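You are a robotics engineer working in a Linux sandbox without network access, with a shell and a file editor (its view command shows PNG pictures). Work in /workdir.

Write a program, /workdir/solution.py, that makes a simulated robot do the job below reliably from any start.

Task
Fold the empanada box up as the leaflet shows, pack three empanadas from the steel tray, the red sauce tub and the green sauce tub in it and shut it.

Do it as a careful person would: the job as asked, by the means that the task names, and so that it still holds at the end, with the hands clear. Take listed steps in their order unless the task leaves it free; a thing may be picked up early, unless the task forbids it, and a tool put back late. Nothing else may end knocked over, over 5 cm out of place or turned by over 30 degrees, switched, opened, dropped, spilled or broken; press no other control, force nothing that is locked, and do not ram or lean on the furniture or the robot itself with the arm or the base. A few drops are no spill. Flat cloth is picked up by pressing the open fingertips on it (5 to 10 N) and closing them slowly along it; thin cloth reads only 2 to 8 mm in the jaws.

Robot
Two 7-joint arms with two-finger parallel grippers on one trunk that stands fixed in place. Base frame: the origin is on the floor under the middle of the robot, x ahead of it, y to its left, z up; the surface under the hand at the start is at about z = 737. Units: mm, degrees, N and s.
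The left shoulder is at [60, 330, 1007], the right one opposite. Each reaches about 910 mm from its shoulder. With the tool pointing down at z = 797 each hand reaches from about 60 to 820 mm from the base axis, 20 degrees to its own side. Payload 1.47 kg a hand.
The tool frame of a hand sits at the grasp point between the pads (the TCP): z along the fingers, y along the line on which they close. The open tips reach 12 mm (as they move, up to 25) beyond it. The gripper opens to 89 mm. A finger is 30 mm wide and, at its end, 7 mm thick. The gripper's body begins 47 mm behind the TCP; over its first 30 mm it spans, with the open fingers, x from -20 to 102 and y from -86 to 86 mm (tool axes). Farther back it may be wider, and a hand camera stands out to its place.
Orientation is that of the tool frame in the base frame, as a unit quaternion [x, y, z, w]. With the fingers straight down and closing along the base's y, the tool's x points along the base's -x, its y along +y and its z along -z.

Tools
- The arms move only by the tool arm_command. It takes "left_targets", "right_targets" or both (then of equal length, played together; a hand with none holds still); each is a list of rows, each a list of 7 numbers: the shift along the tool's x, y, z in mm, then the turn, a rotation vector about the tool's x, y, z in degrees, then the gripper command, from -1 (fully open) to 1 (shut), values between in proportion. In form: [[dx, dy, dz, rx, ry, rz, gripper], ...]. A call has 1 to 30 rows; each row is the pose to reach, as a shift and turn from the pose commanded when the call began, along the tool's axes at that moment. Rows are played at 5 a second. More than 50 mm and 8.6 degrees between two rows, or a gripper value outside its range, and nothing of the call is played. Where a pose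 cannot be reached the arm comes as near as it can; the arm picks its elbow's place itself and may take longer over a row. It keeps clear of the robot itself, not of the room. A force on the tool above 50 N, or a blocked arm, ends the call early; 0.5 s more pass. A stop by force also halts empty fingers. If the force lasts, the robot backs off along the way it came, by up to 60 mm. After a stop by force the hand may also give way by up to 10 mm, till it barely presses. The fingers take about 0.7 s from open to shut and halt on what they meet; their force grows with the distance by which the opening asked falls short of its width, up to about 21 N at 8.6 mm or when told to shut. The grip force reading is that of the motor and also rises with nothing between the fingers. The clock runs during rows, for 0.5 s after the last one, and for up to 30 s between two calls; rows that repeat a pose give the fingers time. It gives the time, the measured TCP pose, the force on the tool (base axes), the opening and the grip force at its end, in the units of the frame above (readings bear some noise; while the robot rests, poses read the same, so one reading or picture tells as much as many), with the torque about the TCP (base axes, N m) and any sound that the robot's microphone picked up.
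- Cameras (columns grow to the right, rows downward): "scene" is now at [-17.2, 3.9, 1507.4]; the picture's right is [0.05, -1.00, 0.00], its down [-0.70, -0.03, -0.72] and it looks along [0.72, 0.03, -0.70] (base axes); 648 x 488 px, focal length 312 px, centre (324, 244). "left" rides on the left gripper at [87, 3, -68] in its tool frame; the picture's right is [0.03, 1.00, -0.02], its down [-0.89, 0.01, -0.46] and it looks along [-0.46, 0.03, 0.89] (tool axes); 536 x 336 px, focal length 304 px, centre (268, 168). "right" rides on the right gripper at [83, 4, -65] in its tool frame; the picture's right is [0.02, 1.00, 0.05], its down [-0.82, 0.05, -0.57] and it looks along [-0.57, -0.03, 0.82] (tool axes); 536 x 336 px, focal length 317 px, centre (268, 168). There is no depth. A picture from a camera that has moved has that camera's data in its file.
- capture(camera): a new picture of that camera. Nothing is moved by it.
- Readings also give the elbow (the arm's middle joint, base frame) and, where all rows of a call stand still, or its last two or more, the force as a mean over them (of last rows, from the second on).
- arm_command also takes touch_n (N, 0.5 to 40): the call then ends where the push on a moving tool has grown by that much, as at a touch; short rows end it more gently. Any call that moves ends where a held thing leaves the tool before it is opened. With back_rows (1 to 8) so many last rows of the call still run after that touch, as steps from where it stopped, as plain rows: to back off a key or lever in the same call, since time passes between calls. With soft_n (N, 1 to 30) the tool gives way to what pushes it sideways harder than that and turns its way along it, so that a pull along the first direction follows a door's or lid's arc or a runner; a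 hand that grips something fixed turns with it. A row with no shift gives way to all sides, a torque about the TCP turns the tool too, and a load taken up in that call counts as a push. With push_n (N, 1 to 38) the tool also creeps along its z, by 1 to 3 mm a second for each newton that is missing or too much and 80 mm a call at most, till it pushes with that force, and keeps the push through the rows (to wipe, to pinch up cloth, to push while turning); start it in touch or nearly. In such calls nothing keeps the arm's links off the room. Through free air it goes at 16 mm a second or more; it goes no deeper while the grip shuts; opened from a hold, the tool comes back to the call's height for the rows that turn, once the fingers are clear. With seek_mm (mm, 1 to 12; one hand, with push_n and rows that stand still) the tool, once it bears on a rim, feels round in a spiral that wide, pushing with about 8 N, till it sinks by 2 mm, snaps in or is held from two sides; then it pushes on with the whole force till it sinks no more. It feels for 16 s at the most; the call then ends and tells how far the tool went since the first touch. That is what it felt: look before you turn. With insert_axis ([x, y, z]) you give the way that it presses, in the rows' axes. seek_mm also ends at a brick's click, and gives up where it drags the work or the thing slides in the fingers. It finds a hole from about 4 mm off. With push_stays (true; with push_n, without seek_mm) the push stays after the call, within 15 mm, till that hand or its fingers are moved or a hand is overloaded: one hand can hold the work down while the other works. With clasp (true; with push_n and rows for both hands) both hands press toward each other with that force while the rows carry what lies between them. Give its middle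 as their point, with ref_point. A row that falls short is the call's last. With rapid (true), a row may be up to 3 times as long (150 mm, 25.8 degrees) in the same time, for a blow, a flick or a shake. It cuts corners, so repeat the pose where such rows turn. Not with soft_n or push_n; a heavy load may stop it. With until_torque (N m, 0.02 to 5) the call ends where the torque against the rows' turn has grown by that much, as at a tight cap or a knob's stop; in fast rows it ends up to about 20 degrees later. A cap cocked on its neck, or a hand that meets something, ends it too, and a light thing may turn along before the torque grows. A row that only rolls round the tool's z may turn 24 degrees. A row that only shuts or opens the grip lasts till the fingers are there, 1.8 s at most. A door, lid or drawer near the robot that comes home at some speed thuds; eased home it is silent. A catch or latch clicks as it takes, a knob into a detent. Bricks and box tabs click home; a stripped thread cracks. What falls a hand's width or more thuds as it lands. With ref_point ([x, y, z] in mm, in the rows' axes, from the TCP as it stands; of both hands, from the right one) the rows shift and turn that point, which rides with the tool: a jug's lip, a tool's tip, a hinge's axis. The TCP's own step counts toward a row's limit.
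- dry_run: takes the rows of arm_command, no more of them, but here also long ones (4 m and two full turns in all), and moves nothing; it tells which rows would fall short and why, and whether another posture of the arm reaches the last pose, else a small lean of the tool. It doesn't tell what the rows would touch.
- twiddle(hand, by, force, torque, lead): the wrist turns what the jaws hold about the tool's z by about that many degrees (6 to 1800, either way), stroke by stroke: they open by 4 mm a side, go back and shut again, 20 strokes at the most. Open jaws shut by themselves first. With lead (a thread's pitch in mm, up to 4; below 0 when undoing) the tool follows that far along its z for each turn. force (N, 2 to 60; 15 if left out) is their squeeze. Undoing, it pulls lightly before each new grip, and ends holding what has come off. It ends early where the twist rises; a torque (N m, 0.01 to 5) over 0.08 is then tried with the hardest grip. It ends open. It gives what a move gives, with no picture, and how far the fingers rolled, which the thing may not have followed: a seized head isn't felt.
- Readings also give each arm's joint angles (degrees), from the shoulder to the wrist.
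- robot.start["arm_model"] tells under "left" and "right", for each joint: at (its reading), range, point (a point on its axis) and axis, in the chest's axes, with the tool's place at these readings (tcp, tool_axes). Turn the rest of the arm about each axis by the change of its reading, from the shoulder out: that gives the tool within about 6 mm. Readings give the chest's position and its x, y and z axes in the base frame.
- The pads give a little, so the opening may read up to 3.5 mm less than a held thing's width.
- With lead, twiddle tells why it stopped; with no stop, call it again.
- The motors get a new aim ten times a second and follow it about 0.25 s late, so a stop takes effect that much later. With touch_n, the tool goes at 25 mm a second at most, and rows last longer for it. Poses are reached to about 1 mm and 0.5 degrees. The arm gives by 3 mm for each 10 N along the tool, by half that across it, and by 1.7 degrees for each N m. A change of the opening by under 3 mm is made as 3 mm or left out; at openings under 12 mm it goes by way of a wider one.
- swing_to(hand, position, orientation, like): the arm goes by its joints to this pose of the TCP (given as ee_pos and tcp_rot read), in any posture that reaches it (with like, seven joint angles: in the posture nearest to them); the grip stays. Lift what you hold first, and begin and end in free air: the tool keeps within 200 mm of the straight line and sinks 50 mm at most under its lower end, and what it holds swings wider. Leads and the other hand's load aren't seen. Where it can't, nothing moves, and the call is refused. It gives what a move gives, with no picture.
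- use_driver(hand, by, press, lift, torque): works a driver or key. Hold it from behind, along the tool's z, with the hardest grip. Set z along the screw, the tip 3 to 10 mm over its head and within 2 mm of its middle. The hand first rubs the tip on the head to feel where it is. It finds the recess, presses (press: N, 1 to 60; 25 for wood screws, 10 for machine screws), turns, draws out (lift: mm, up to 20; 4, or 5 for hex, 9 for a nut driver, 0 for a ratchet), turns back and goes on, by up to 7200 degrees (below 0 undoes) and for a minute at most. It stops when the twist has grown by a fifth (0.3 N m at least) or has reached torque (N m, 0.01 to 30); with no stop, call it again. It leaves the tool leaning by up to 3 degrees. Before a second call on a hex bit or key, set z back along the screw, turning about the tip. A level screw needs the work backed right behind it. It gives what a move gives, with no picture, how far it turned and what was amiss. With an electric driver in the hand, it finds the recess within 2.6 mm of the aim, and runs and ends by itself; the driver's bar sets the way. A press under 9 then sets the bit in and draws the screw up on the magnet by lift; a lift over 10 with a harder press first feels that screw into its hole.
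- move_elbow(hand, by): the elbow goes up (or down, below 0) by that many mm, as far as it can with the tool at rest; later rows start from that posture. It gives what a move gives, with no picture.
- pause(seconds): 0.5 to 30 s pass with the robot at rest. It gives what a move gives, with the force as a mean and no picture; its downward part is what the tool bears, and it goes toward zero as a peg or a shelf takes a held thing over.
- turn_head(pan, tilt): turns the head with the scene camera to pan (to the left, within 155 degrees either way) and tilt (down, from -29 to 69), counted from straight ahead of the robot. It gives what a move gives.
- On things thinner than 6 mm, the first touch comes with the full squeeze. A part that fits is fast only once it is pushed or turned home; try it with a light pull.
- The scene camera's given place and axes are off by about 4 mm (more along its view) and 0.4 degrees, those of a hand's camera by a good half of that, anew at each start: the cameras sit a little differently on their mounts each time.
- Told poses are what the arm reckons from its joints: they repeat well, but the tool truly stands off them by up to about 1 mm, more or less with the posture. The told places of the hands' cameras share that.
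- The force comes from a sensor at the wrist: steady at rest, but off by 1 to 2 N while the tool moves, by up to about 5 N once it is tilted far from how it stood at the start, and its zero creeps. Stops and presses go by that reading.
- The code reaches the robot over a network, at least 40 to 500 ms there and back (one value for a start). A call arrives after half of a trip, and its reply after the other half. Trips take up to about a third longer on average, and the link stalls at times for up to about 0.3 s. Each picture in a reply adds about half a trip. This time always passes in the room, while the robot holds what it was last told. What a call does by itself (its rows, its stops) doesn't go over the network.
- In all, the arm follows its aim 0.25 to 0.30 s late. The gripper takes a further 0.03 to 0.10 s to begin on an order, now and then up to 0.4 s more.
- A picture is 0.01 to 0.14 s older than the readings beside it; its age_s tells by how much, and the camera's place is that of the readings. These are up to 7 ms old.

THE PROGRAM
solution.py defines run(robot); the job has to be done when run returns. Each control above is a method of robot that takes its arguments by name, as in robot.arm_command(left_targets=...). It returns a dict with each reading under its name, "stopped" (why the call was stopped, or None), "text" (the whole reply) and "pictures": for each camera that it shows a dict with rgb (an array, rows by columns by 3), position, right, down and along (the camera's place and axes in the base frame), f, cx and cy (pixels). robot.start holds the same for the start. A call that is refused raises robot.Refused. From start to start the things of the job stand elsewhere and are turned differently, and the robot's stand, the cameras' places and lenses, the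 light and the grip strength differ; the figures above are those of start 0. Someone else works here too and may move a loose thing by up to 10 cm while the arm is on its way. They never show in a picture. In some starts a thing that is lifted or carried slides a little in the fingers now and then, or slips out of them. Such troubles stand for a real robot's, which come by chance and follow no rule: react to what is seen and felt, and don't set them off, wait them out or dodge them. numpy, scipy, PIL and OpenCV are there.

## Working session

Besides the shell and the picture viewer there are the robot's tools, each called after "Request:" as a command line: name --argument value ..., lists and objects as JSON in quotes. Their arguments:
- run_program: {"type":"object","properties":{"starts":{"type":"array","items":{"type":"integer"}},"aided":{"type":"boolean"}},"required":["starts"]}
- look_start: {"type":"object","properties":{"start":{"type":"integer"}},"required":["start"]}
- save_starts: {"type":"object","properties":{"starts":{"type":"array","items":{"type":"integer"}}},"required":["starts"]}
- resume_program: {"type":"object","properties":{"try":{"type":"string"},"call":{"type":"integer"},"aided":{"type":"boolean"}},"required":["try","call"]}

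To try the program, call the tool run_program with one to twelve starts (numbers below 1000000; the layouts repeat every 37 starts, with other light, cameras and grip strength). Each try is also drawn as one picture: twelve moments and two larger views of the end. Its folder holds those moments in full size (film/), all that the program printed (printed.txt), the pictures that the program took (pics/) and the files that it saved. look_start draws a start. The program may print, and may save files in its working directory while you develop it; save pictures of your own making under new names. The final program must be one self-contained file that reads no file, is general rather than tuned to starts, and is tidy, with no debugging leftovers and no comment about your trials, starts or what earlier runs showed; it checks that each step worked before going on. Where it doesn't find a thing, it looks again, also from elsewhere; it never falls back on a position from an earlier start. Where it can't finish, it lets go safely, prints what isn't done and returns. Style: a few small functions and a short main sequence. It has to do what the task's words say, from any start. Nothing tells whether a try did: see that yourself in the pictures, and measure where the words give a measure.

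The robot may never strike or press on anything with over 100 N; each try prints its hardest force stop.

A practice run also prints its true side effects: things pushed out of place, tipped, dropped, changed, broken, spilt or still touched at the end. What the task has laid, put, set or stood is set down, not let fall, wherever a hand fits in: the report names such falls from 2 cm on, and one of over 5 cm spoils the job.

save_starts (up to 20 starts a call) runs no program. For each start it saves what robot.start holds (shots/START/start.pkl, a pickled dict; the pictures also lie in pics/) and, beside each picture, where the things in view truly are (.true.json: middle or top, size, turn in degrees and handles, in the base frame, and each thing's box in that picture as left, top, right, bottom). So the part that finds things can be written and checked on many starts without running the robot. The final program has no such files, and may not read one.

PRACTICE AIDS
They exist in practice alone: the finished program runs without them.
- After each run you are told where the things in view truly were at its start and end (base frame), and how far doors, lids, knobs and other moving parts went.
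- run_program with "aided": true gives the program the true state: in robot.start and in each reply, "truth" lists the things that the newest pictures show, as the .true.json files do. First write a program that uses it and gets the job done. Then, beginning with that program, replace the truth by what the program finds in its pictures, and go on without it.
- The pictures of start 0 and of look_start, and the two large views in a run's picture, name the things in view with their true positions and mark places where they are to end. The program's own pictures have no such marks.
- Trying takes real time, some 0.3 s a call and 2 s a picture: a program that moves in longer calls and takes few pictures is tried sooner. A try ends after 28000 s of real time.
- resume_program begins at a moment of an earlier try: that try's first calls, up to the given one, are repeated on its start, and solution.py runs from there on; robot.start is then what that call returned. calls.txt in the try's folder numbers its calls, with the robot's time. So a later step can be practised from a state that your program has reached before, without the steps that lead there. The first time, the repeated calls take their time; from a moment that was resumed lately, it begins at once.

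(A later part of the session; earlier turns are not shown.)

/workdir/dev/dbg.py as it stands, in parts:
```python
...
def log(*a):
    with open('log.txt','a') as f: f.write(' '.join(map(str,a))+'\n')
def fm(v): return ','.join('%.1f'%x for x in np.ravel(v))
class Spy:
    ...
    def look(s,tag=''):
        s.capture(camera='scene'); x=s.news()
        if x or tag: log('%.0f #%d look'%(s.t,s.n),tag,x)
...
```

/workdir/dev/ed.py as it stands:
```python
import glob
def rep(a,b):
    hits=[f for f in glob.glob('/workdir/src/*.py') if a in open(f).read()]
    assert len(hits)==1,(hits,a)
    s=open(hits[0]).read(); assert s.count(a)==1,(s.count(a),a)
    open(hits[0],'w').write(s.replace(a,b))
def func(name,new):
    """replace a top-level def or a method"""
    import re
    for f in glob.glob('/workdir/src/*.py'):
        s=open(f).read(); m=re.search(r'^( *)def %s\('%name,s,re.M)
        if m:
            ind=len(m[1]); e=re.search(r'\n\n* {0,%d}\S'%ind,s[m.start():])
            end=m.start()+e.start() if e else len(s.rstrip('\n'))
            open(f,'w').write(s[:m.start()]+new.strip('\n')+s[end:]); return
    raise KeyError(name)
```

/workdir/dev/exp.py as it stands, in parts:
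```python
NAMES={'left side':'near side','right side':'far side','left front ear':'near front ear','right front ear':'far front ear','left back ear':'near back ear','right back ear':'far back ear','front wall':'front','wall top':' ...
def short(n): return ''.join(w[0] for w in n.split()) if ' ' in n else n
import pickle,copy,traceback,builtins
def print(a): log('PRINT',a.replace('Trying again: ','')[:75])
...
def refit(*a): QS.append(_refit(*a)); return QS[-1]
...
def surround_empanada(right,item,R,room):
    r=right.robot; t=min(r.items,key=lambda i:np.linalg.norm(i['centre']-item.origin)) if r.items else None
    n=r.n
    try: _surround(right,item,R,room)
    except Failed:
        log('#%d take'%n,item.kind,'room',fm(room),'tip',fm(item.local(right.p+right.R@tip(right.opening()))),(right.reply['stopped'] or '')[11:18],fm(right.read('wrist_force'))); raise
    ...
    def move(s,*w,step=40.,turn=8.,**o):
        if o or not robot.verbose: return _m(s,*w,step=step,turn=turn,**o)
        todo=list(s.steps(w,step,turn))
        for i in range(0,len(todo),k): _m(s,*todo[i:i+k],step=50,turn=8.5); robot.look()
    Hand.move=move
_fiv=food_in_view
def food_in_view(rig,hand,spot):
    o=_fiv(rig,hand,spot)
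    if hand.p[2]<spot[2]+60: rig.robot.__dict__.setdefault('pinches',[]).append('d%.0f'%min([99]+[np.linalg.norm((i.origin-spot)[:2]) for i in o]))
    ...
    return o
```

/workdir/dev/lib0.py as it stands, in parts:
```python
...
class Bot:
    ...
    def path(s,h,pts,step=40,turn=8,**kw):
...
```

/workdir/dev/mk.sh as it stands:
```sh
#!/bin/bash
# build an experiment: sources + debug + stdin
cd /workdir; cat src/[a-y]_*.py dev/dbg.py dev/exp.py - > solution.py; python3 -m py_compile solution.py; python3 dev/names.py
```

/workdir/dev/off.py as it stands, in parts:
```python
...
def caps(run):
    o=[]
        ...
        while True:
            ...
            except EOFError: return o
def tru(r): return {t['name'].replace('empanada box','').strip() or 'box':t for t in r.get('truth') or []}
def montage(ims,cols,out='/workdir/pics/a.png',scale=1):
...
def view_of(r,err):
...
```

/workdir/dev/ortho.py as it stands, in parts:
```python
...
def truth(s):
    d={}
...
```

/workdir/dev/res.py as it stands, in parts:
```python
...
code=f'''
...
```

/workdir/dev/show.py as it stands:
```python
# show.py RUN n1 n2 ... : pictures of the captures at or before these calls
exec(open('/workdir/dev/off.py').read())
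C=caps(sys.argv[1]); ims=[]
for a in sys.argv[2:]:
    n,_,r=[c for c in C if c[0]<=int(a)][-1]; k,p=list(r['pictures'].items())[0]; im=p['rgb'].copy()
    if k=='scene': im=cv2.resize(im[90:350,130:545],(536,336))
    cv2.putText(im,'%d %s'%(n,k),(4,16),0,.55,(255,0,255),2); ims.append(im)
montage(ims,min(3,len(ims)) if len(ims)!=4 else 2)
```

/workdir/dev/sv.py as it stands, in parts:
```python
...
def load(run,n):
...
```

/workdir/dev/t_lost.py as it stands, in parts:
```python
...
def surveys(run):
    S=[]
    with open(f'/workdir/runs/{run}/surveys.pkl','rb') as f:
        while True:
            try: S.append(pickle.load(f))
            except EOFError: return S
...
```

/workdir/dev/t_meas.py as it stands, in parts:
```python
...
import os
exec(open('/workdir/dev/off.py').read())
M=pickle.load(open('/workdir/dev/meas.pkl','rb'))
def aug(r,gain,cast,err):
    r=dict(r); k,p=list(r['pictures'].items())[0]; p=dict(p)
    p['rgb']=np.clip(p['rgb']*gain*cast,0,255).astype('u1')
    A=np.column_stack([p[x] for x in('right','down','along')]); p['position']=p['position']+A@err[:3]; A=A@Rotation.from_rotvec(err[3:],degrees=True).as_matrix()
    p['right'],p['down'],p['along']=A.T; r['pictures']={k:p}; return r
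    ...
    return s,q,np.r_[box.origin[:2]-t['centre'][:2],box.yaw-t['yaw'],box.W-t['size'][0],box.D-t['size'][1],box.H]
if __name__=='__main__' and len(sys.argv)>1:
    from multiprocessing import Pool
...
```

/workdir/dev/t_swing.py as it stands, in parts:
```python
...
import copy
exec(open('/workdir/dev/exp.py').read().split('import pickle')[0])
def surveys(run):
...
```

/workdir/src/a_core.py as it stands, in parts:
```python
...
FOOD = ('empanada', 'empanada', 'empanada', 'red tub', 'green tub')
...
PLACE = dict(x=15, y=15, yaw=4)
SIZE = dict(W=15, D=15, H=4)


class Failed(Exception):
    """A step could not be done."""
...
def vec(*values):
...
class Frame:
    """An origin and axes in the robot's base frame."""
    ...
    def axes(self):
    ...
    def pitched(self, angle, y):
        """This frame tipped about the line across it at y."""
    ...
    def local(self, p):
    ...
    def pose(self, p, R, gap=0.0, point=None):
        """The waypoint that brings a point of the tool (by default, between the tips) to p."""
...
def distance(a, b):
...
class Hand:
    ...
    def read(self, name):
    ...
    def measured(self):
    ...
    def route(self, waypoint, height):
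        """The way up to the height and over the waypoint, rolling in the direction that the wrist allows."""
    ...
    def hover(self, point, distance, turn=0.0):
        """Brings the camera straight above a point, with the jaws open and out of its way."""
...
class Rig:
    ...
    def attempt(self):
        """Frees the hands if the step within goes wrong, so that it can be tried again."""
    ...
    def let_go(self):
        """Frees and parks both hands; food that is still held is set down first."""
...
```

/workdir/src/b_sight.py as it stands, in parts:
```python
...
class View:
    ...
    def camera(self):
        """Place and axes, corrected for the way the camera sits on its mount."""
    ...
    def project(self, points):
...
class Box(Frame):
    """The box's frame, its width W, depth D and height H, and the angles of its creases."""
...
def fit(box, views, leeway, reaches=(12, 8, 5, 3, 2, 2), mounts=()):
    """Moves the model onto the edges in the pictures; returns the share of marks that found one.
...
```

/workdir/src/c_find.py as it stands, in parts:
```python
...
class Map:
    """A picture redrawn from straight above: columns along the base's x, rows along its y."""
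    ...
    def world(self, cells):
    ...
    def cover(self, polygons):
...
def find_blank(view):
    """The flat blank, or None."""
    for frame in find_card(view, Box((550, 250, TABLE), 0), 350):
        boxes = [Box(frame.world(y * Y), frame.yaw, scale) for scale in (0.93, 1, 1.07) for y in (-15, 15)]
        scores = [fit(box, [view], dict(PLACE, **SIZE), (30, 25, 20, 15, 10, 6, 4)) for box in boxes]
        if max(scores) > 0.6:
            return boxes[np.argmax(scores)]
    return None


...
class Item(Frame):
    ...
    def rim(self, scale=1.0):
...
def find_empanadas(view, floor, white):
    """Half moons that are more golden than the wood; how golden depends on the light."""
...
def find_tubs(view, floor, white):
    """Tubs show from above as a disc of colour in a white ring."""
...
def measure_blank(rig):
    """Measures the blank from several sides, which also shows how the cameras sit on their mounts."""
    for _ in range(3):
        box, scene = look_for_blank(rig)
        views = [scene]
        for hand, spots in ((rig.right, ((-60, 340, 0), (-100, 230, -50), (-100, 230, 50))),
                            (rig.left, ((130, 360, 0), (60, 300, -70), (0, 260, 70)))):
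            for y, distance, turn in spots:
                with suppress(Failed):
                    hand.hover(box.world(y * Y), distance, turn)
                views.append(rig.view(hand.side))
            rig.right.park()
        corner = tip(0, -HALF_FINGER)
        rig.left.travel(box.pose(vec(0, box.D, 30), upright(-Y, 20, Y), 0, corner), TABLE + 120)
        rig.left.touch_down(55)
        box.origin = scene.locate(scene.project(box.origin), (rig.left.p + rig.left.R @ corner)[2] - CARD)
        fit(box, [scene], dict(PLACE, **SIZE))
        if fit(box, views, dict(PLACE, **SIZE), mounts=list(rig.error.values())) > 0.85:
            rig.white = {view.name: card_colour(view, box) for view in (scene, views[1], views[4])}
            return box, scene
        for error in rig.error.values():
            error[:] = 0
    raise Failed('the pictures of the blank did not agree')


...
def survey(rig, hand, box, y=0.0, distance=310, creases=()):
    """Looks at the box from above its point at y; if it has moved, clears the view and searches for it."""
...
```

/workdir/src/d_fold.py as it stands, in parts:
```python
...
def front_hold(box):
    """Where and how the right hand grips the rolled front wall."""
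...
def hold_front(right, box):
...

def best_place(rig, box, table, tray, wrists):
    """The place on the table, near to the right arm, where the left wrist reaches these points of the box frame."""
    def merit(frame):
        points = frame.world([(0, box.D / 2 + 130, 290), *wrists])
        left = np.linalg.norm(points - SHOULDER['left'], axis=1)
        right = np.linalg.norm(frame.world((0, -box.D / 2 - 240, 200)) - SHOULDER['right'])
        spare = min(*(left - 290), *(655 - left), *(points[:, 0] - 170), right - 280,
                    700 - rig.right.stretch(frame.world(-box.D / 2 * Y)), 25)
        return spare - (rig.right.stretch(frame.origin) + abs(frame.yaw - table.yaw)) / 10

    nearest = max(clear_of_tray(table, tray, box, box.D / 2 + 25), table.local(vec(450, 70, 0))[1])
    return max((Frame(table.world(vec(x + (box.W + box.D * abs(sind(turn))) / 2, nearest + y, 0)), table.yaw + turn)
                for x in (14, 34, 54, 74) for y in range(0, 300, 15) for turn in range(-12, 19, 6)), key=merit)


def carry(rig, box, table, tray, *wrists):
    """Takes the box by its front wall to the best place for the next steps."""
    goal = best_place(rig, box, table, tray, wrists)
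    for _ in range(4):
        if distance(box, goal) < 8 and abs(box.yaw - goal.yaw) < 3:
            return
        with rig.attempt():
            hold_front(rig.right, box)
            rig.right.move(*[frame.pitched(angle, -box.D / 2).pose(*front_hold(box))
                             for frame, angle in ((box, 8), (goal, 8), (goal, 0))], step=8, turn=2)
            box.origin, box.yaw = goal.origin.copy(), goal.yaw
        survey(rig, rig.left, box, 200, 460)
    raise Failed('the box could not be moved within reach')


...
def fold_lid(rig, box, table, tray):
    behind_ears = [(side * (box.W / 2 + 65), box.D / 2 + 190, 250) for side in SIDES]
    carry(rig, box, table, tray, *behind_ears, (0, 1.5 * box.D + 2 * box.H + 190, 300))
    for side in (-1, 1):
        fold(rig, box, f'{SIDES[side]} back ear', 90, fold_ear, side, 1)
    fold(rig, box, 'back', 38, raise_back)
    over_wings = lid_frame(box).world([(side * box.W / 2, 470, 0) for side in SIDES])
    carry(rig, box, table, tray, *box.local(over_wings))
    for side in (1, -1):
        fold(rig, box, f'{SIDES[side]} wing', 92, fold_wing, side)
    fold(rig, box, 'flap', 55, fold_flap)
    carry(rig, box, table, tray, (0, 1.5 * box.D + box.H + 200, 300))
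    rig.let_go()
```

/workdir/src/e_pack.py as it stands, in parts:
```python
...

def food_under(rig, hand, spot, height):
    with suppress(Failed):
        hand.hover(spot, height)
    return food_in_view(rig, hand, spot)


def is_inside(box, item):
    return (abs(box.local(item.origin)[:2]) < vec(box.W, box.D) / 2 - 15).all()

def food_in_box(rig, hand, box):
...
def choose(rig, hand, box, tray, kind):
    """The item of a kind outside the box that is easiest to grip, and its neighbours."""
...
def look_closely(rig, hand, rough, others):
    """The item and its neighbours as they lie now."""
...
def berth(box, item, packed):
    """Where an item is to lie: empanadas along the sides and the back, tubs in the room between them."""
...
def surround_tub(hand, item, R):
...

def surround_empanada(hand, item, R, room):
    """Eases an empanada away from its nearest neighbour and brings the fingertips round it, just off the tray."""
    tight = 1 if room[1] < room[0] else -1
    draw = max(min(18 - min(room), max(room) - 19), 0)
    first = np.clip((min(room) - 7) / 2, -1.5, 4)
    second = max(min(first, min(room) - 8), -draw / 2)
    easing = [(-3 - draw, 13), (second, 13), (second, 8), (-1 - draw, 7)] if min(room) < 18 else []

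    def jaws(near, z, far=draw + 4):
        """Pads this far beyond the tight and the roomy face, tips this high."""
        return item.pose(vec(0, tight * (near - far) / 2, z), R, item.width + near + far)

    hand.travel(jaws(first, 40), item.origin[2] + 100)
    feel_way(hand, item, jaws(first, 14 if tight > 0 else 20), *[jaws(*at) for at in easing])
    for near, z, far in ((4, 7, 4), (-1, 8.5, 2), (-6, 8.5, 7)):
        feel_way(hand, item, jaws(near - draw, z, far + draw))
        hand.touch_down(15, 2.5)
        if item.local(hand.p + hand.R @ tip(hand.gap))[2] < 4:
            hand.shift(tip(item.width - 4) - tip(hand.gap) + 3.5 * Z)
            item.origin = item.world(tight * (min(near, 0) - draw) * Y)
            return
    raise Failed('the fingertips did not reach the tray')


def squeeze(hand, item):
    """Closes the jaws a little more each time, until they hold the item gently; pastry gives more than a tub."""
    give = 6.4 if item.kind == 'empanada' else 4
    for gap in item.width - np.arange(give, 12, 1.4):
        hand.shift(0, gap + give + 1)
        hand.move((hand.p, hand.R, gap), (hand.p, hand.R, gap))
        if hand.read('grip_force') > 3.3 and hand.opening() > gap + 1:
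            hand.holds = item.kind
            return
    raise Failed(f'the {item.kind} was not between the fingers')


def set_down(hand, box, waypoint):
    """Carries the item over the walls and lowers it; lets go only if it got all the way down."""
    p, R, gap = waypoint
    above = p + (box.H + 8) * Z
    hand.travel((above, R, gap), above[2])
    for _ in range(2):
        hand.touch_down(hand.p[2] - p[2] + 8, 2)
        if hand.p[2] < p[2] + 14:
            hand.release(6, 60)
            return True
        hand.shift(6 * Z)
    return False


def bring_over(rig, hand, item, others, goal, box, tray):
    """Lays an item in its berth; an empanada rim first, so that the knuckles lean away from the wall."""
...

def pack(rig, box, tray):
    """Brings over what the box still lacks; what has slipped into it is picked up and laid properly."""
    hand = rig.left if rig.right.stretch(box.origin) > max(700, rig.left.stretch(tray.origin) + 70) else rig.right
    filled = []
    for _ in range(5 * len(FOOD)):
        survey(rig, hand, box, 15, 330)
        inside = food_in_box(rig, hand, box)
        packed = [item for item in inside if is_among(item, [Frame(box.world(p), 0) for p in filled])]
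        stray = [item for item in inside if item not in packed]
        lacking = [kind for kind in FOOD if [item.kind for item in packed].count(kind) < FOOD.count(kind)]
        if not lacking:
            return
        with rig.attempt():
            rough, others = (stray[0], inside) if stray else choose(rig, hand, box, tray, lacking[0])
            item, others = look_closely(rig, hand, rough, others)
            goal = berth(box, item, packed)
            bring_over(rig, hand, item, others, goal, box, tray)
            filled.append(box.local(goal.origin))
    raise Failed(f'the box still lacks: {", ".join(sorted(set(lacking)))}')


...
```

```bash
cd /workdir && python3 - <<'E'
exec(open('dev/ed.py').read())
rep("SIZE = dict(W=15, D=15, H=4)\n","SHAPE = dict(PLACE, W=15, D=15, H=4)\nWIDE_SEARCH = (30, 25, 20, 15, 10, 6, 4, 2)\n")
rep("fit(box, [view], dict(PLACE, **SIZE), (30, 25, 20, 15, 10, 6, 4))","fit(box, [view], SHAPE, WIDE_SEARCH)")
rep("""        fit(box, [scene], dict(PLACE, **SIZE))
        if fit(box, views, dict(PLACE, **SIZE), mounts=list(rig.error.values())) > 0.85:
""","""        fit(box, [scene], SHAPE)
        fit(box, views[1:], PLACE, WIDE_SEARCH)
        if fit(box, views, SHAPE, WIDE_SEARCH, list(rig.error.values())) > 0.8:
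""")
E
python3 - <<'E'
s=open('/workdir/dev/t_meas.py').read()
import re
s=re.sub(r"        fit\(box,V\[:1\].*","        fit(box,V[:1],SHAPE); fit(box,V[1:],PLACE,WIDE_SEARCH); return fit(box,V,SHAPE,WIDE_SEARCH,mounts)",s)
open('/workdir/dev/t_meas.py','w').write(s)
E
cat > dev/t_surv.py <<'E'
# offline regression of survey's refit: t_surv.py MODE RUNGLOB
import os
SRC=os.environ.get('SRC','src')
exec(open('/workdir/dev/off.py').read().replace('/src/','/%s/'%SRC))
import copy
exec(open('/workdir/dev/exp.py').read().split('import pickle')[0])
def job(a):
    run,mode=a; C={n:r for n,t,r in caps(run)}; o=[]
    rs=np.random.RandomState(len(run)+int(run.split('start')[1]))
    with open(f'/workdir/runs/{run}/surveys.pkl','rb') as f:
        while True:
            try: s=pickle.load(f)
            except EOFError: return o
            R=[C[n] for n in sorted(C) if s['n0']<n<=s['n']]
            if len(R)!=2 or 'box' not in s['truth']: continue
            b=Box((0,0,0),0); b.__dict__.update(copy.deepcopy(s['before']))
            for r in R:
                k,p=list(r['pictures'].items())[0]; w=s['white'][k].mean()-8
                g={'n':1,'s':275/w if k=='scene' else 1,'h':245/w if k!='scene' else 1,'d':130/w}[mode]
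                p['rgb']=np.clip(p['rgb']*float(g),0,255).astype('u1')
            cr=s['args'][2] if len(s['args'])>2 else ()
            q=refit(b,[view_of(r,s['error']) for r in R],cr); t=s['truth']['box']
            T={NAMES[n]:t['now'] for n,t in s['truth'].items() if n in NAMES}
            e=max([(0,'')]+[(abs(b.angle[n]-T[n]),n) for n in cr if n in T])
            o.append((run,s['n'],q,np.linalg.norm(b.origin[:2]-t['centre'][:2]),*e))
if __name__=='__main__':
    from multiprocessing import Pool
    cv2.setNumThreads(0); runs=[d.split('/')[-2] for g in sys.argv[2:] for d in glob.glob('/workdir/runs/%s/surveys.pkl'%g)]
    for mode in sys.argv[1].split(','):
        t0=time.time()
        with Pool(2) as P: o=sum(P.map(job,[(r,mode) for r in runs],1),[])
        a=np.array([x[2:5] for x in o]); print(mode,len(o),'%.0fs'%(time.time()-t0),'q',np.percentile(a[:,0],(0,5,50)).round(2).tolist(),'pos',np.percentile(a[:,1],(50,95,100)),'ang',np.percentile(a[a[:,2]>0,2],(50,95,100)))
        for x in [x for x in o if x[2]<.68 or x[3]>4.5 or x[4]>9][:8]: print('   %s #%d q%.2f pos%.1f ang%.0f %s'%x)
E
export OMP_NUM_THREADS=1 OPENBLAS_NUM_THREADS=1; python3 dev/t_meas.py n,ee,eee,eeee 2>/dev/null; SRC=src_bak10 python3 dev/t_surv.py n '103*';  python3 dev/t_surv.py n,s '103*'
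```

```text
n 59s q [0.94, 0.96, 0.97] med [-0.1 -0.   0.   0.4  0.1 55.6] mad [0.3 0.3 0.3 0.3 0.4 2.2] bad 0
ee 59s q [0.94, 0.96, 0.97] med [-0.1 -0.1  0.   0.4  0.1 55.6] mad [0.3 0.3 0.3 0.3 0.3 2.2] bad 0
eee 59s q [0.94, 0.96, 0.97] med [-0.1 -0.1  0.   0.5  0.1 55.7] mad [0.3 0.3 0.3 0.4 0.4 2.2] bad 0
eeee 59s q [0.94, 0.96, 0.97] med [-0.1 -0.   0.   0.4  0.1 55.6] mad [0.3 0.3 0.3 0.3 0.4 2.4] bad 0
n 193 145s q [0.67, 0.85, 0.93] pos [1.  2.6 3.5] ang [1.7 5.4 8. ]
   103_start133 #157 q0.67 pos3.2 ang0 
n 193 140s q [0.67, 0.85, 0.93] pos [1.  2.6 3.5] ang [1.7 5.5 8. ]
   103_start133 #157 q0.67 pos3.1 ang0 
Still running in the background as job /tmp/bash_jobs.1000/28fda73897a0 (pid 19078).
```

```bash
cd /workdir && cat > dev/t_close.py <<'E'
exec(open('/workdir/dev/off.py').read())
import os
if not os.path.exists('dev/close.pkl'):
    D=[]
    for d in sorted(glob.glob('runs/103*/surveys.pkl')):
        run=d.split('/')[1]; s=pickle.load(open(d,'rb')); C=caps(run)
        for i,(n,_,r) in enumerate(C):
            k=list(r['pictures'])[0]
            if k!='scene' and r[k+'_ee_pos'][2]<810 and n>200: D.append((run,n,r,C[i-1][2],s['error'],s['white'],s['after']['origin'][2]))
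    pickle.dump(D,open('dev/close.pkl','wb'))
D=pickle.load(open('dev/close.pkl','rb')); S=[]
for run,n,r,r0,E,Wh,z in D:
    v,v0=view_of(r,E),view_of(r0,E); p=vec(*r[v.name+'_ee_pos'][:2],z+4); w=Wh[v.name]
    item=min([*find_empanadas(v0,p,w),*find_tubs(v0,p,w)],key=lambda i:np.linalg.norm(i.origin-p))
    S.append((run,n,v,item,w,v0))
E
python3 - <<'E'
exec(open('/workdir/dev/t_close.py').read())
ims=[]
for run,n,v,item,w,v0 in S:
    if item.kind=='empanada':
        d=min([99]+[distance(i,item) for i in find_empanadas(v,item.origin,w)])
        if d>7 and len(ims)<9:
            im=v.rgb.astype('u1'); cv2.polylines(im,[v.project(item.rim()+8*Z).astype(int)],True,(0,0,255)); cv2.putText(im,'%s %d d%.0f'%(run[9:],n,d),(4,16),0,.55,(255,0,255),2); ims.append(im)
montage(ims,3,scale=.8)
E
```

```text
(no output)
```

View /workdir/pics/a.png

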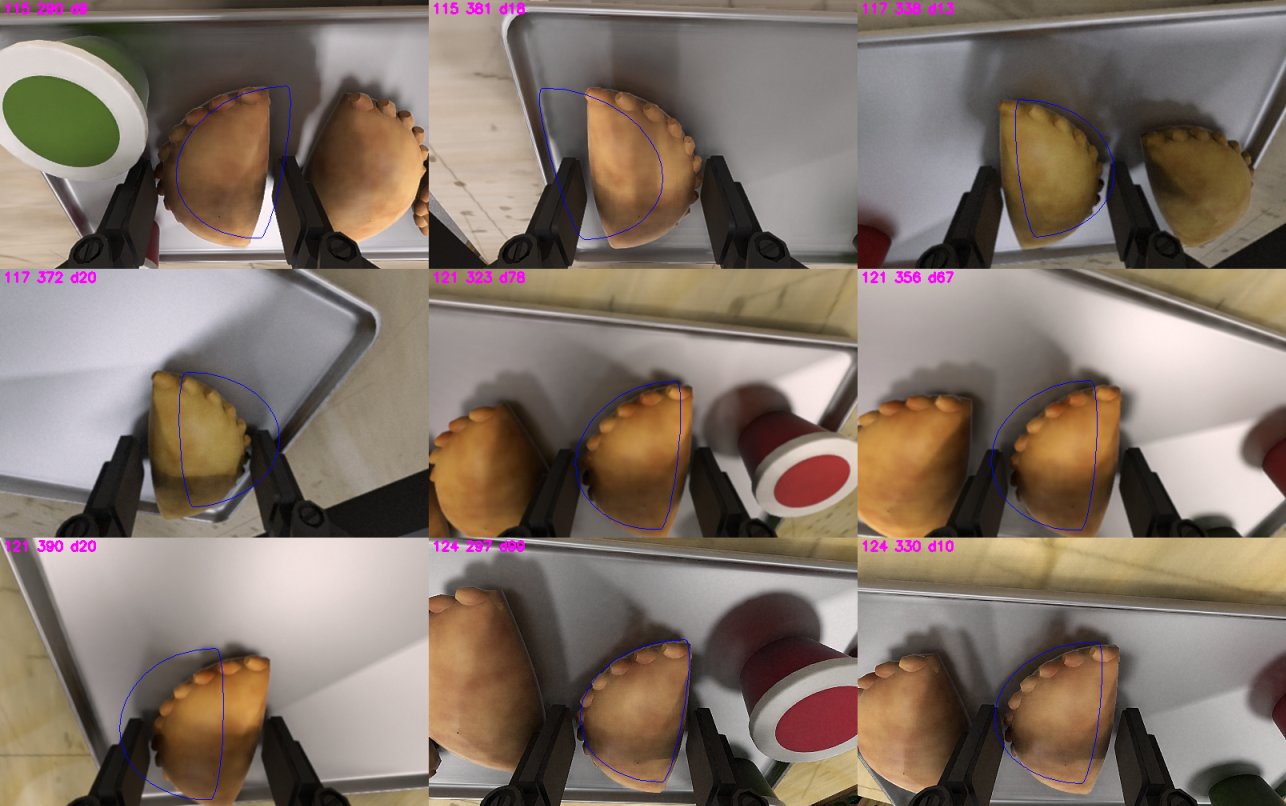

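```bash
cd /workdir && tail -n 10 /tmp/bash_jobs.1000/28fda73897a0/stdout | tail -n +3; python3 - <<'E'
exec(open('/workdir/dev/t_close.py').read())
o=[]
for (run,n,v,item,w,v0),d in zip(S,D):
    if item.kind=='empanada':
        p=vec(*d[2][v.name+'_ee_pos'][:2],item.origin[2]); row=[]
        for s in (0,-5,5,-20,20,-30,30):
            item.origin=p+item.axes[:,0]*s
            plan=Map(v,item.origin+8*Z,50,1,w); row.append((plan.yellow+plan.red>.22)[plan.cover([item.rim(.8)])>0].mean())
        o.append(row)
print((np.percentile(o,(0,10,50,90,100),axis=0)*100).round())
E
```

```text
eee 59s q [0.94, 0.96, 0.97] med [-0.1 -0.1  0.   0.5  0.1 55.7] mad [0.3 0.3 0.3 0.4 0.4 2.2] bad 0
eeee 59s q [0.94, 0.96, 0.97] med [-0.1 -0.   0.   0.4  0.1 55.6] mad [0.3 0.3 0.3 0.3 0.4 2.4] bad 0
n 193 145s q [0.67, 0.85, 0.93] pos [1.  2.6 3.5] ang [1.7 5.4 8. ]
   103_start133 #157 q0.67 pos3.2 ang0 
n 193 140s q [0.67, 0.85, 0.93] pos [1.  2.6 3.5] ang [1.7 5.5 8. ]
   103_start133 #157 q0.67 pos3.1 ang0 
s 193 145s q [0.7, 0.86, 0.92] pos [1.  2.5 3.5] ang [ 1.7  6.2 12.2]
   103_start125 #210 q0.89 pos1.1 ang12 flap
[[ 92.  89.  87.  69.  68.  55.  54.]
 [ 96.  98.  99.  91.  84.  76.  70.]
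 [100. 100. 100.  97.  95.  83.  82.]
 [100. 100. 100. 100. 100.  91.  90.]
 [100. 100. 100. 100. 100.  95.  95.]]
```

```bash
cd /workdir && python3 - <<'E'
exec(open('/workdir/dev/t_close.py').read())
o=[]
for (run,n,v,item,w,v0),d in zip(S,D):
    if item.kind=='empanada':
        item.origin=vec(*d[2][v.name+'_ee_pos'][:2],item.origin[2]); sg=np.sign(item.local(v.camera()[0])[0]); row=[]
        for x in (-.7,-.6,-.5,-.4,-.33,-.25,.25,.33,.4,.5,.6,.7):
            plan=Map(v,item.world(vec(sg*x*item.length,-item.width/4,8)),4,1,w); row.append(np.median(plan.yellow+plan.red))
        o.append(row)
print((np.percentile(o,(0,10,50,90,100),axis=0)*100).round())
E
```

```text
[[ -5.   0.   0.   0.   0.  61.  74.  84.  88.   6.  -4.  -5.]
 [  0.   0.  18.  22.  21.  72.  76.  85.  89.  21.  -4.  -5.]
 [  6.   7.  77.  82.  80.  82.  88.  97. 101.  33.   3.   0.]
 [ 23.  59.  96.  98.  97.  96. 107. 120. 121.  89.  21.  25.]
 [ 27.  70. 104. 108. 102. 101. 123. 122. 127. 108.  30.  49.]]
```

```bash
cd /workdir && python3 - <<'E'
exec(open('/workdir/dev/t_close.py').read())
o=[]
for (run,n,v,item,w,v0),d in zip(S,D):
    if item.kind=='empanada':
        item.origin=vec(*d[2][v.name+'_ee_pos'][:2],item.origin[2]); sg=np.sign(item.local(v.camera()[0])[0]); row=[]
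        for x in (-.7,-.6,-.5,-.4,-.33,-.25,.25,.33,.4,.5,.6,.7):
            plan=Map(v,item.world(vec(sg*x*item.length,-5,12)),4,1,w); row.append(np.median(plan.yellow+plan.red))
        o.append(row)
print((np.percentile(o,(0,10,50,90,100),axis=0)*100).round())
E
```

```text
[[ -5.  -5.   0.   0.   0.   0.  67.  83.  90.  12.  -3.  -5.]
 [  0.  -2.   0.  20.  21.  75.  69.  86.  95.  25.  -3.  -5.]
 [  0.   0.  32.  78.  84.  84.  92.  95. 103.  39.   9.   2.]
 [ 24.  21.  61.  89.  93.  99. 102. 118. 133.  62.  30.  29.]
 [ 33.  28.  70. 100. 110. 104. 118. 123. 140.  97.  36.  39.]]
```

```bash
cd /workdir && python3 - <<'E'
exec(open('dev/ed.py').read())
func('food_in_view','@@')
rep('@@\n\n\n','')
func('food_under','''
def food_under(rig, hand, spot, height):
    """The empanadas and tubs that the hand's camera sees from above a spot."""
    with suppress(Failed):
        hand.hover(spot, height)
    view, white = rig.view(hand.side), rig.white[hand.side]
    return [*find_empanadas(view, spot, white), *find_tubs(view, spot, white)]
''')
rep('''def squeeze(hand, item):''','''def is_centred(rig, hand, item):
    """Whether the empanada between the fingers still ends where it was seen to end."""
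    plan = Map(rig.view(hand.side), item.origin + 8 * Z, 100, 1, rig.white[hand.side])
    over_end = item.world(-item.width / 4 * Y) + np.outer((0.33, 0.7), hand.R[:, 0]) * item.length
    return np.ptp((plan.yellow + plan.red)[plan.cover([over_end]) > 0]) > 0.35


def squeeze(hand, item):''')
rep('''        surround_empanada(hand, item, R, room)
    else:
        surround_tub(hand, item, R)
    if not any(distance(seen, item) < 12 for seen in food_in_view(rig, hand, item.origin)):
        raise Failed(f'the {item.kind} has moved')
''','''        surround_empanada(hand, item, R, room)
        if not is_centred(rig, hand, item):
            raise Failed('the empanada has moved')
    else:
        surround_tub(hand, item, R)
''')
rep("give = 6.4 if","give = 6.2 if")
rep("above = p + (box.H + 8) * Z","above = p + (box.H + 20) * Z")
s=open('dev/exp.py').read(); open('dev/exp.py','w').write(s.split('_fiv=food_in_view')[0])
E
python3 - <<'E'
exec(open('/workdir/dev/t_close.py').read())
o=[]
for (run,n,v,item,w,v0),d in zip(S,D):
    if item.kind=='empanada':
        p=vec(*d[2][v.name+'_ee_pos'][:2],item.origin[2]); x=Rotation.from_quat(d[2][v.name+'_tcp_rot']).as_matrix()[:,0]; row=[]
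        for s in (0,-6,6,-22,22,-30,30):
            item.origin=p+x*s; plan=Map(v,item.origin+8*Z,100,1,w)
            over_end = item.world(-item.width / 4 * Y) + np.outer((0.33, 0.7), x) * item.length
            row.append(np.ptp((plan.yellow + plan.red)[plan.cover([over_end]) > 0]))
        o.append(row)
print((np.percentile(o,(0,10,50,90,100),axis=0)*100).round())
E
```

```text
[[ 89.  85.  93.  11.   5.   9.   4.]
 [ 96.  94.  99.  20.   9.  16.   6.]
 [120. 112. 117.  57.  34.  25.  34.]
 [133. 134. 136. 105.  56.  33.  50.]
 [139. 142. 142. 128.  64.  48.  63.]]
```

```bash
cd /workdir && python3 - <<'E'
exec(open('dev/ed.py').read())
rep("> 0]) > 0.35","> 0]) > 0.55")
func('carry','''
def carry(rig, box, goal, slack=8):
    """Takes the box by its front wall to the goal frame, unless it stands there."""
    for _ in range(4):
        if distance(box, goal) < slack and abs(box.yaw - goal.yaw) < 0.4 * slack:
            return
        with rig.attempt():
            hold_front(rig.right, box)
            rig.right.move(*[frame.pitched(angle, -box.D / 2).pose(*front_hold(box))
                             for frame, angle in ((box, 8), (goal, 8), (goal, 0))], step=8, turn=2)
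            box.origin, box.yaw = goal.origin.copy(), goal.yaw
        survey(rig, rig.left, box, 200, 460)
    raise Failed('the box could not be moved within reach')
''')
rep("carry(rig, box, table, tray, *behind_ears, (0, 1.5 * box.D + 2 * box.H + 190, 300))","carry(rig, box, best_place(rig, box, table, tray, *behind_ears, (0, 1.5 * box.D + 2 * box.H + 190, 300)))")
rep("carry(rig, box, table, tray, *box.local(over_wings))","carry(rig, box, best_place(rig, box, table, tray, *box.local(over_wings)))")
rep("carry(rig, box, table, tray, (0, 1.5 * box.D + box.H + 200, 300))","carry(rig, box, best_place(rig, box, table, tray, (0, 1.5 * box.D + box.H + 200, 300)))")
rep("def best_place(rig, box, table, tray, wrists):","def best_place(rig, box, table, tray, *wrists):")
E
python3 dev/res.py 103_start132 432 <<'E'
global set_down
def set_down(hand,box,waypoint):
    p,R,gap=waypoint; above=p+(box.H+8)*Z
    robot.capture(camera='right'); log('start',hand.p,'aim',above,'J',hand.read('joint angles').round(),[(t['centre'],t['foot_top_z']) for t in robot.items if t['name']=='sauce tub'])
    hand.move(*hand.route((above,R,gap),above[2])); robot.capture(camera='right'); robot.look('routed'); log(hand.measured()[0],'J',hand.read('joint angles').round(),hand.read('wrist_force'),[(t['centre'],t['foot_top_z']) for t in robot.items if t['name']=='sauce tub'],robot.truth['wall top'].get('foot_top_z'),hand.reply['text'][:200])
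    raise KeyError('stop')
inside=food_in_box(rig,right,box)
rough,others=choose(rig,right,box,tray,'green tub'); item,others=look_closely(rig,right,rough,others)
bring_over(rig,right,item,others,berth(box,item,inside),box,tray)
E
```

```text
(no output)
```

Request:
resume_program --try "103_start132" --call 432 --aided true

```text
start 132: the program ran to its end; ended at 888 s after 25 calls; force stops 0; side effects: eb sauce green is still touched; picture: runs/112_start132/film.png
truly, at the start (base frame, mm): empanada box middle [563.0, 199.0, 746.0], turned 7.0 degrees; empanada middle [438.0, -213.0, 764.0], turned 118.0 degrees; empanada box inside top [563.0, 200.0, 747.0], turned 7.0 degrees; empanada middle [498.0, -176.0, 764.0], turned 114.0 degrees; empanada middle [556.0, -119.0, 764.0], turned 137.0 degrees; sauce tub middle [593.0, -61.0, 764.0], turned -136.0 degrees; sauce tub middle [637.0, -114.0, 764.0], turned 139.0 degrees; empanada box left side middle [440.0, 183.0, 746.0], turned to 0.0 degrees (shut 90.0, open 0.0); empanada box left front ear middle [456.0, 57.0, 746.0], turned to -0.0 degrees (shut 90.0, open 0.0); steel tray middle [527.0, -155.0, 752.0], turned 121.0 degrees; empanada box front wall middle [579.0, 74.0, 746.0], turned to -0.0 degrees (shut 90.0, open 0.0); empanada box wall top middle [582.0, 47.0, 746.0], turned to -0.0 degrees (shut 90.0, open 0.0); empanada box left back ear middle [425.0, 307.0, 746.0], turned to 0.0 degrees (shut 90.0, open 0.0); empanada box inner wall middle [586.0, 21.0, 746.0], turned to -0.0 degrees (shut 90.0, open 0.0); empanada box back wall middle [547.0, 324.0, 746.0], turned to 0.0 degrees (shut 90.0, open 0.0); empanada box right side middle [686.0, 214.0, 746.0],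 turned to 0.0 degrees (shut 90.0, open 0.0)
truly, at the end (base frame, mm): empanada box middle [479.0, 165.0, 746.0], turned -4.0 degrees; empanada middle [534.0, 131.0, 762.0], turned 85.0 degrees; empanada box inside top [479.0, 166.0, 747.0], turned -4.0 degrees; empanada middle [421.0, 141.0, 762.0], turned -98.0 degrees; empanada middle [486.0, 228.0, 762.0], turned 173.0 degrees; sauce tub middle [476.0, 107.0, 762.0], turned -35.0 degrees; sauce tub middle [480.0, 167.0, 812.0], turned -138.0 degrees; empanada box wall top middle [472.0, 66.0, 796.0], turned to 87.1 degrees (shut 90.0, open 0.0); empanada box inner wall middle [473.0, 68.0, 772.0], turned to 92.0 degrees (shut 90.0, open 0.0); empanada box left side middle [380.0, 172.0, 771.0], turned to 90.5 degrees (shut 90.0, open 0.0); empanada box right side middle [579.0, 158.0, 771.0], turned to 90.0 degrees (shut 90.0, open 0.0); empanada box front wall middle [472.0, 63.0, 771.0], turned to 89.4 degrees (shut 90.0, open 0.0); empanada box right back ear middle [559.0, 258.0, 771.0], turned to 89.7 degrees (shut 90.0, open 0.0); empanada box left back ear middle [414.0, 269.0, 770.0], turned to 88.8 degrees (shut 90.0, open 0.0); empanada box right front ear middle [544.0, 61.0, 771.0], turned to 89.6 degrees (shut 90.0, open 0.0); empanada box left front ear middle [401.0, 71.0, 771.0], turned to 89.6 degrees (shut 90.0, open 0.0)
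truly, parts that move: empanada box left side turns from 90 (shut) to 0 (open) degrees: 0 at the start, 0 to 149.2 on the way, 90.5 at the end; empanada box left front ear turns from 90 (shut) to 0 (open) degrees: -0 at the start, -27.7 to 147.2 on the way, 89.6 at the end; empanada box front wall turns from 90 (shut) to 0 (open) degrees: -0 at the start, -11.9 to 90.5 on the way, 89.4 at the end; empanada box wall top turns from 90 (shut) to 0 (open) degrees: -0 at the start, -5.4 to 102.1 on the way, 87.1 at the end; empanada box left back ear turns from 90 (shut) to 0 (open) degrees: 0 at the start, -27.7 to 150.6 on the way, 88.8 at the end; empanada box inner wall turns from 90 (shut) to 0 (open) degrees: -0 at the start, -4.7 to 102.8 on the way, 92 at the end; empanada box back wall turns from 90 (shut) to 0 (open) degrees: 0 at the start, -0.9 to 90.5 on the way, 38.5 at the end; empanada box right side turns from 90 (shut) to 0 (open) degrees: 0 at the start, 0 to 144.2 on the way, 90 at the end
```

```bash
cd /workdir && cat runs/104*/log.txt | cut -c1-500 | head -12
```

```text
cat: 'runs/104*/log.txt': No such file or directory
```

```bash
cd /workdir && cat runs/112*/log.txt | cut -c1-500 | head -12
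```

```text
start [ 553.8 -160.4  820.3] aim [479.5 168.2 840. ] J [-46.  76.  90. 110. -77.  85.  63.] [([476.0, 107.0, 762.0], [747.0, 776.0]), ([554.0, -161.0, 799.0], [784.0, 813.0])]
886 #454 look routed bw=38 box(479,165,746)y-4 t0 fw=89 iw=92 lbe=89 lfe=90 llw=89 ls=90 l=32 lf=55 rbe=90 rfe=90 rlw=92 rs=90 wt=87
[479.3 166.9 841.2] J [  9.  79.  88.  72. -79.  92.  -5.] [ 0.4  0.8 -0.2] [([476.0, 107.0, 762.0], [747.0, 776.0]), ([480.0, 167.0, 812.0], [797.0, 827.0])] None t: 886.3
left_ee_pos: [387.7, 559.5, 1116.8]
left_tcp_rot: [0.954, 0.3, 0.0, -0.001]
left_wrist_force: [0.7, 0.0, 0.1]
left_ft_torque: [0.0, 0.1, -0.01]
left_finger_gap: 88.8
left_grip_force: 0.0
left
#454 FAIL main:1584 > bring_over:1349 > set_down:1581 KeyError('stop')
left [ 388.  560. 1117.] J [-138.   34.  125.  106.  -27.   94.   25.] F [ 0.7 -0.5  0.7]
```

```bash
cd /workdir && python3 - <<'E'
exec(open('dev/ed.py').read())
rep("def carry(rig, box, goal, slack=8):","def carry(rig, box, goal):")
rep("< slack and abs(box.yaw - goal.yaw) < 0.4 * slack:","< 8 and abs(box.yaw - goal.yaw) < 3:")
rep("(box.H + 20) * Z","(box.H + 22) * Z")
rep('''def pack(rig, box, tray):''','''def keep_in_place(rig, hand, box, place):
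    """Looks for the box, and brings it back if it has been pushed away."""
    survey(rig, hand, box, 15, 330)
    if distance(box, place) > 15 or abs(box.yaw - place.yaw) > 8:
        rig.let_go()
        carry(rig, box, place)
        rig.let_go()


def pack(rig, box, tray):''')
rep('''    filled = []
    for _ in range(5 * len(FOOD)):
        survey(rig, hand, box, 15, 330)
''','''    place, filled = Frame(box.origin, box.yaw), []
    for _ in range(5 * len(FOOD)):
        keep_in_place(rig, hand, box, place)
''')
E
python3 dev/res.py 103_start132 468 <<'E'
keep_in_place(rig,right,box,Frame(box.origin,box.yaw))
robot.look('kept'); log([(i.kind,fm(box.local(i.origin)[:2])) for i in food_in_box(rig,right,box)])
E
```

```text
(no output)
```

Request:
resume_program --try "103_start132" --call 468 --aided true

```text
start 132: the program ran to its end; ended at 976 s after 46 calls; force stops 0; side effects: eb tray was pushed out of place; picture: runs/113_start132/film.png
truly, at the start (base frame, mm): empanada box middle [563.0, 199.0, 746.0], turned 7.0 degrees; empanada middle [438.0, -213.0, 764.0], turned 118.0 degrees; empanada box inside top [563.0, 200.0, 747.0], turned 7.0 degrees; empanada middle [498.0, -176.0, 764.0], turned 114.0 degrees; empanada middle [556.0, -119.0, 764.0], turned 137.0 degrees; sauce tub middle [593.0, -61.0, 764.0], turned -136.0 degrees; sauce tub middle [637.0, -114.0, 764.0], turned 139.0 degrees; empanada box left side middle [440.0, 183.0, 746.0], turned to 0.0 degrees (shut 90.0, open 0.0); empanada box left front ear middle [456.0, 57.0, 746.0], turned to -0.0 degrees (shut 90.0, open 0.0); steel tray middle [527.0, -155.0, 752.0], turned 121.0 degrees; empanada box front wall middle [579.0, 74.0, 746.0], turned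 to -0.0 degrees (shut 90.0, open 0.0); empanada box wall top middle [582.0, 47.0, 746.0], turned to -0.0 degrees (shut 90.0, open 0.0); empanada box left back ear middle [425.0, 307.0, 746.0], turned to 0.0 degrees (shut 90.0, open 0.0); empanada box inner wall middle [586.0, 21.0, 746.0], turned to -0.0 degrees (shut 90.0, open 0.0); empanada box back wall middle [547.0, 324.0, 746.0], turned to 0.0 degrees (shut 90.0, open 0.0); empanada box right side middle [686.0, 214.0, 746.0], turned to 0.0 degrees (shut 90.0, open 0.0)
truly, at the end (base frame, mm): empanada box middle [533.0, -103.0, 746.0], turned -7.0 degrees; empanada middle [598.0, -152.0, 762.0], turned 79.0 degrees; empanada box inside top [533.0, -101.0, 747.0], turned -7.0 degrees; empanada middle [474.0, -111.0, 762.0], turned -101.0 degrees; empanada middle [545.0, -30.0, 762.0], turned 166.0 degrees; sauce tub middle [506.0, -168.0, 762.0], turned -72.0 degrees; sauce tub middle [552.0, -162.0, 764.0], turned 136.0 degrees
truly, parts that move: empanada box left side turns from 90 (shut) to 0 (open) degrees: 0 at the start, 0 to 90.5 on the way, 90.5 at the end; empanada box left front ear turns from 90 (shut) to 0 (open) degrees: -0 at the start, -0 to -0 on the way, -0 at the end; empanada box front wall turns from 90 (shut) to 0 (open) degrees: -0 at the start, -0 to 89.5 on the way, 89.5 at the end; empanada box wall top turns from 90 (shut) to 0 (open) degrees: -0 at the start, -0 to 87.3 on the way, 87.1 at the end; empanada box left back ear turns from 90 (shut) to 0 (open) degrees: 0 at the start, 0 to 88.8 on the way, 87.5 at the end; empanada box inner wall turns from 90 (shut) to 0 (open) degrees: -0 at the start, -0 to 92.6 on the way, 92.1 at the end; empanada box back wall turns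 from 90 (shut) to 0 (open) degrees: 0 at the start, 0 to 38.5 on the way, 34.6 at the end; empanada box right side turns from 90 (shut) to 0 (open) degrees: 0 at the start, 0 to 90 on the way, 90 at the end
```

```bash
cd /workdir && cat runs/113*/log.txt | cut -c1-300 | head -12; python3 dev/show.py 113_start132 487 520 999
```

```text
#471 LOST 2.1,3.0,2.9
#511 FAIL main:1585 > keep_in_place:1356 > survey:1517 > survey:784 Failed('the box was not found again')
left [ 388.  559. 1117.] J [-138.   34.  125.  106.  -27.   95.   25.] F [ 0.4 -0.3  0.1]
right [ 388. -560. 1118.] J [-108.   63.  128.  102.  -52.  116.   47.] F [0.4 0.7 0.1]
975 #514 look end bw=35 box(533,-103,746)y-7 t0 lbe=88 llw=88 ls=90 l=26 lf=48 rbe=89 rlw=92 rs=90 wt=87
pinches
```

View /workdir/pics/a.png

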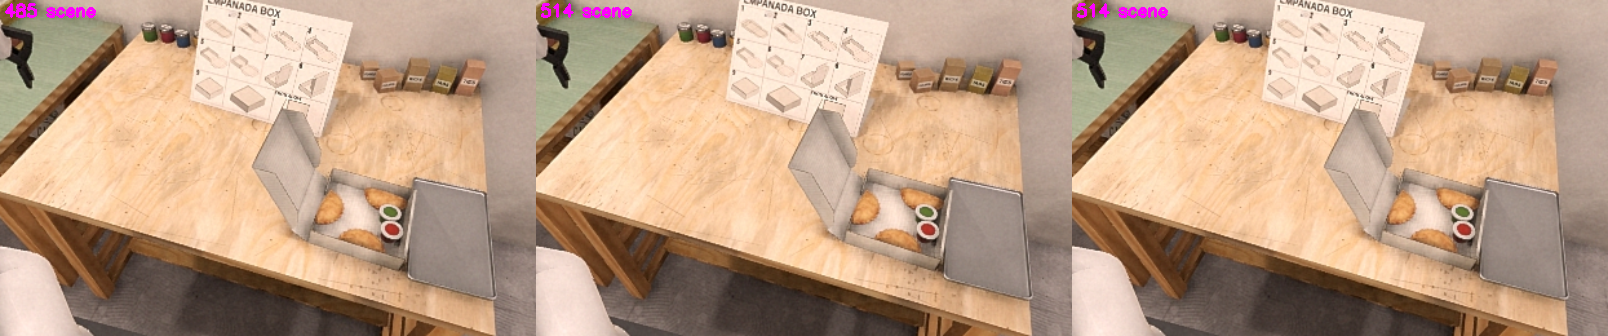

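```bash
cd /workdir && python3 dev/res.py 103_start132 432 <<'E'
home=Frame(box.origin,box.yaw)
for place in (Frame(box.origin+vec(50,80,0),box.yaw+12),home):
    keep_in_place(rig,right,box,place)
    robot.look('kept'); log([(i.kind,fm(box.local(i.origin)[:2])) for i in food_in_box(rig,right,box)])
E
```

```text
(no output)
```

Request:
resume_program --try "103_start132" --call 432 --aided true

```text
start 132: the program ran to its end; ended at 983 s after 74 calls; force stops 0; side effects: none; picture: runs/114_start132/film.png
truly, at the start (base frame, mm): empanada box middle [563.0, 199.0, 746.0], turned 7.0 degrees; empanada middle [438.0, -213.0, 764.0], turned 118.0 degrees; empanada box inside top [563.0, 200.0, 747.0], turned 7.0 degrees; empanada middle [498.0, -176.0, 764.0], turned 114.0 degrees; empanada middle [556.0, -119.0, 764.0], turned 137.0 degrees; sauce tub middle [593.0, -61.0, 764.0], turned -136.0 degrees; sauce tub middle [637.0, -114.0, 764.0], turned 139.0 degrees; empanada box left side middle [440.0, 183.0, 746.0], turned to 0.0 degrees (shut 90.0, open 0.0); empanada box left front ear middle [456.0, 57.0, 746.0], turned to -0.0 degrees (shut 90.0, open 0.0); steel tray middle [527.0, -155.0, 752.0], turned 121.0 degrees; empanada box front wall middle [579.0, 74.0, 746.0], turned to -0.0 degrees (shut 90.0, open 0.0); empanada box wall top middle [582.0, 47.0, 746.0], turned to -0.0 degrees (shut 90.0, open 0.0); empanada box left back ear middle [425.0, 307.0, 746.0], turned to 0.0 degrees (shut 90.0, open 0.0); empanada box inner wall middle [586.0, 21.0, 746.0], turned to -0.0 degrees (shut 90.0, open 0.0); empanada box back wall middle [547.0, 324.0, 746.0], turned to 0.0 degrees (shut 90.0, open 0.0); empanada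 box right side middle [686.0, 214.0, 746.0], turned to 0.0 degrees (shut 90.0, open 0.0)
truly, at the end (base frame, mm): empanada box middle [478.0, 166.0, 746.0], turned -4.0 degrees; empanada middle [533.0, 132.0, 762.0], turned 85.0 degrees; empanada box inside top [478.0, 168.0, 747.0], turned -4.0 degrees; empanada middle [420.0, 143.0, 762.0], turned -98.0 degrees; empanada middle [485.0, 230.0, 762.0], turned 172.0 degrees; sauce tub middle [474.0, 118.0, 762.0], turned -32.0 degrees; sauce tub middle [554.0, -161.0, 764.0], turned 138.0 degrees; empanada box wall top middle [471.0, 67.0, 796.0], turned to 88.8 degrees (shut 90.0, open 0.0); empanada box inner wall middle [471.0, 70.0, 772.0], turned to 90.4 degrees (shut 90.0, open 0.0); empanada box front wall middle [471.0, 65.0, 771.0], turned to 89.4 degrees (shut 90.0, open 0.0); empanada box left side middle [379.0, 174.0, 771.0], turned to 90.5 degrees (shut 90.0, open 0.0); empanada box right side middle [577.0, 159.0, 771.0], turned to 90.0 degrees (shut 90.0, open 0.0); empanada box lid middle [492.0, 345.0, 866.0], turned to 29.2 degrees (shut 90.0, open 0.0); empanada box left lid wing middle [394.0, 336.0, 877.0], turned to 88.6 degrees (shut 90.0, open 0.0); empanada box lid flap middle [494.0, 373.0, 973.0], turned to 55.0 degrees (shut 90.0, open 0.0); empanada box right front ear middle [543.0, 62.0, 771.0], turned to 89.6 degrees (shut 90.0, open 0.0)
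truly, parts that move: empanada box left side turns from 90 (shut) to 0 (open) degrees: 0 at the start, 0 to 90.5 on the way, 90.5 at the end; empanada box left front ear turns from 90 (shut) to 0 (open) degrees: -0 at the start, -0 to -0 on the way, -0 at the end; empanada box front wall turns from 90 (shut) to 0 (open) degrees: -0 at the start, -0 to 90.2 on the way, 89.4 at the end; empanada box wall top turns from 90 (shut) to 0 (open) degrees: -0 at the start, -0 to 89.6 on the way, 88.8 at the end; empanada box left back ear turns from 90 (shut) to 0 (open) degrees: 0 at the start, 0 to 88.8 on the way, 88.5 at the end; empanada box inner wall turns from 90 (shut) to 0 (open) degrees: -0 at the start, -0 to 92.5 on the way, 90.4 at the end; empanada box back wall turns from 90 (shut) to 0 (open) degrees: 0 at the start, 0 to 38.7 on the way, 37.3 at the end; empanada box right side turns from 90 (shut) to 0 (open) degrees: 0 at the start, 0 to 90 on the way, 90 at the end
```

```bash
cd /workdir && cat runs/114*/log.txt | cut -c1-300 | head -14
```

```text
863 #439 survey q0.93 at(479,165,-4) err(-0.3,-2.5,-0.3) lid=32/32
893 #456 survey q0.90 at(530,245,8) err(-0.2,-2.0,0.2) back=38/39
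910 #466 look kept bw=39 box(530,245,746)y8 t0 fw=89 iw=92 lbe=89 llw=89 ls=90 l=31 lf=55 rbe=90 rlw=92 rs=90 wt=88
[('empanada', '-56.8,-29.6'), ('empanada', '57.3,-32.7'), ('empanada', '1.7,62.4'), ('red tub', '1.0,-53.5')]
959 #493 survey q0.87 at(478,166,-4) err(-0.6,-2.5,0.1)
974 #502 look kept bw=37 box(478,166,746)y-4 t0 iw=90 lbe=88 l=29 rbe=89 rfe=90 wt=89
[('empanada', '56.4,-32.5'), ('empanada', '-57.1,-29.1'), ('empanada', '2.2,62.4'), ('red tub', '-1.1,-49.6')]
pinches 6.3 6.3
```

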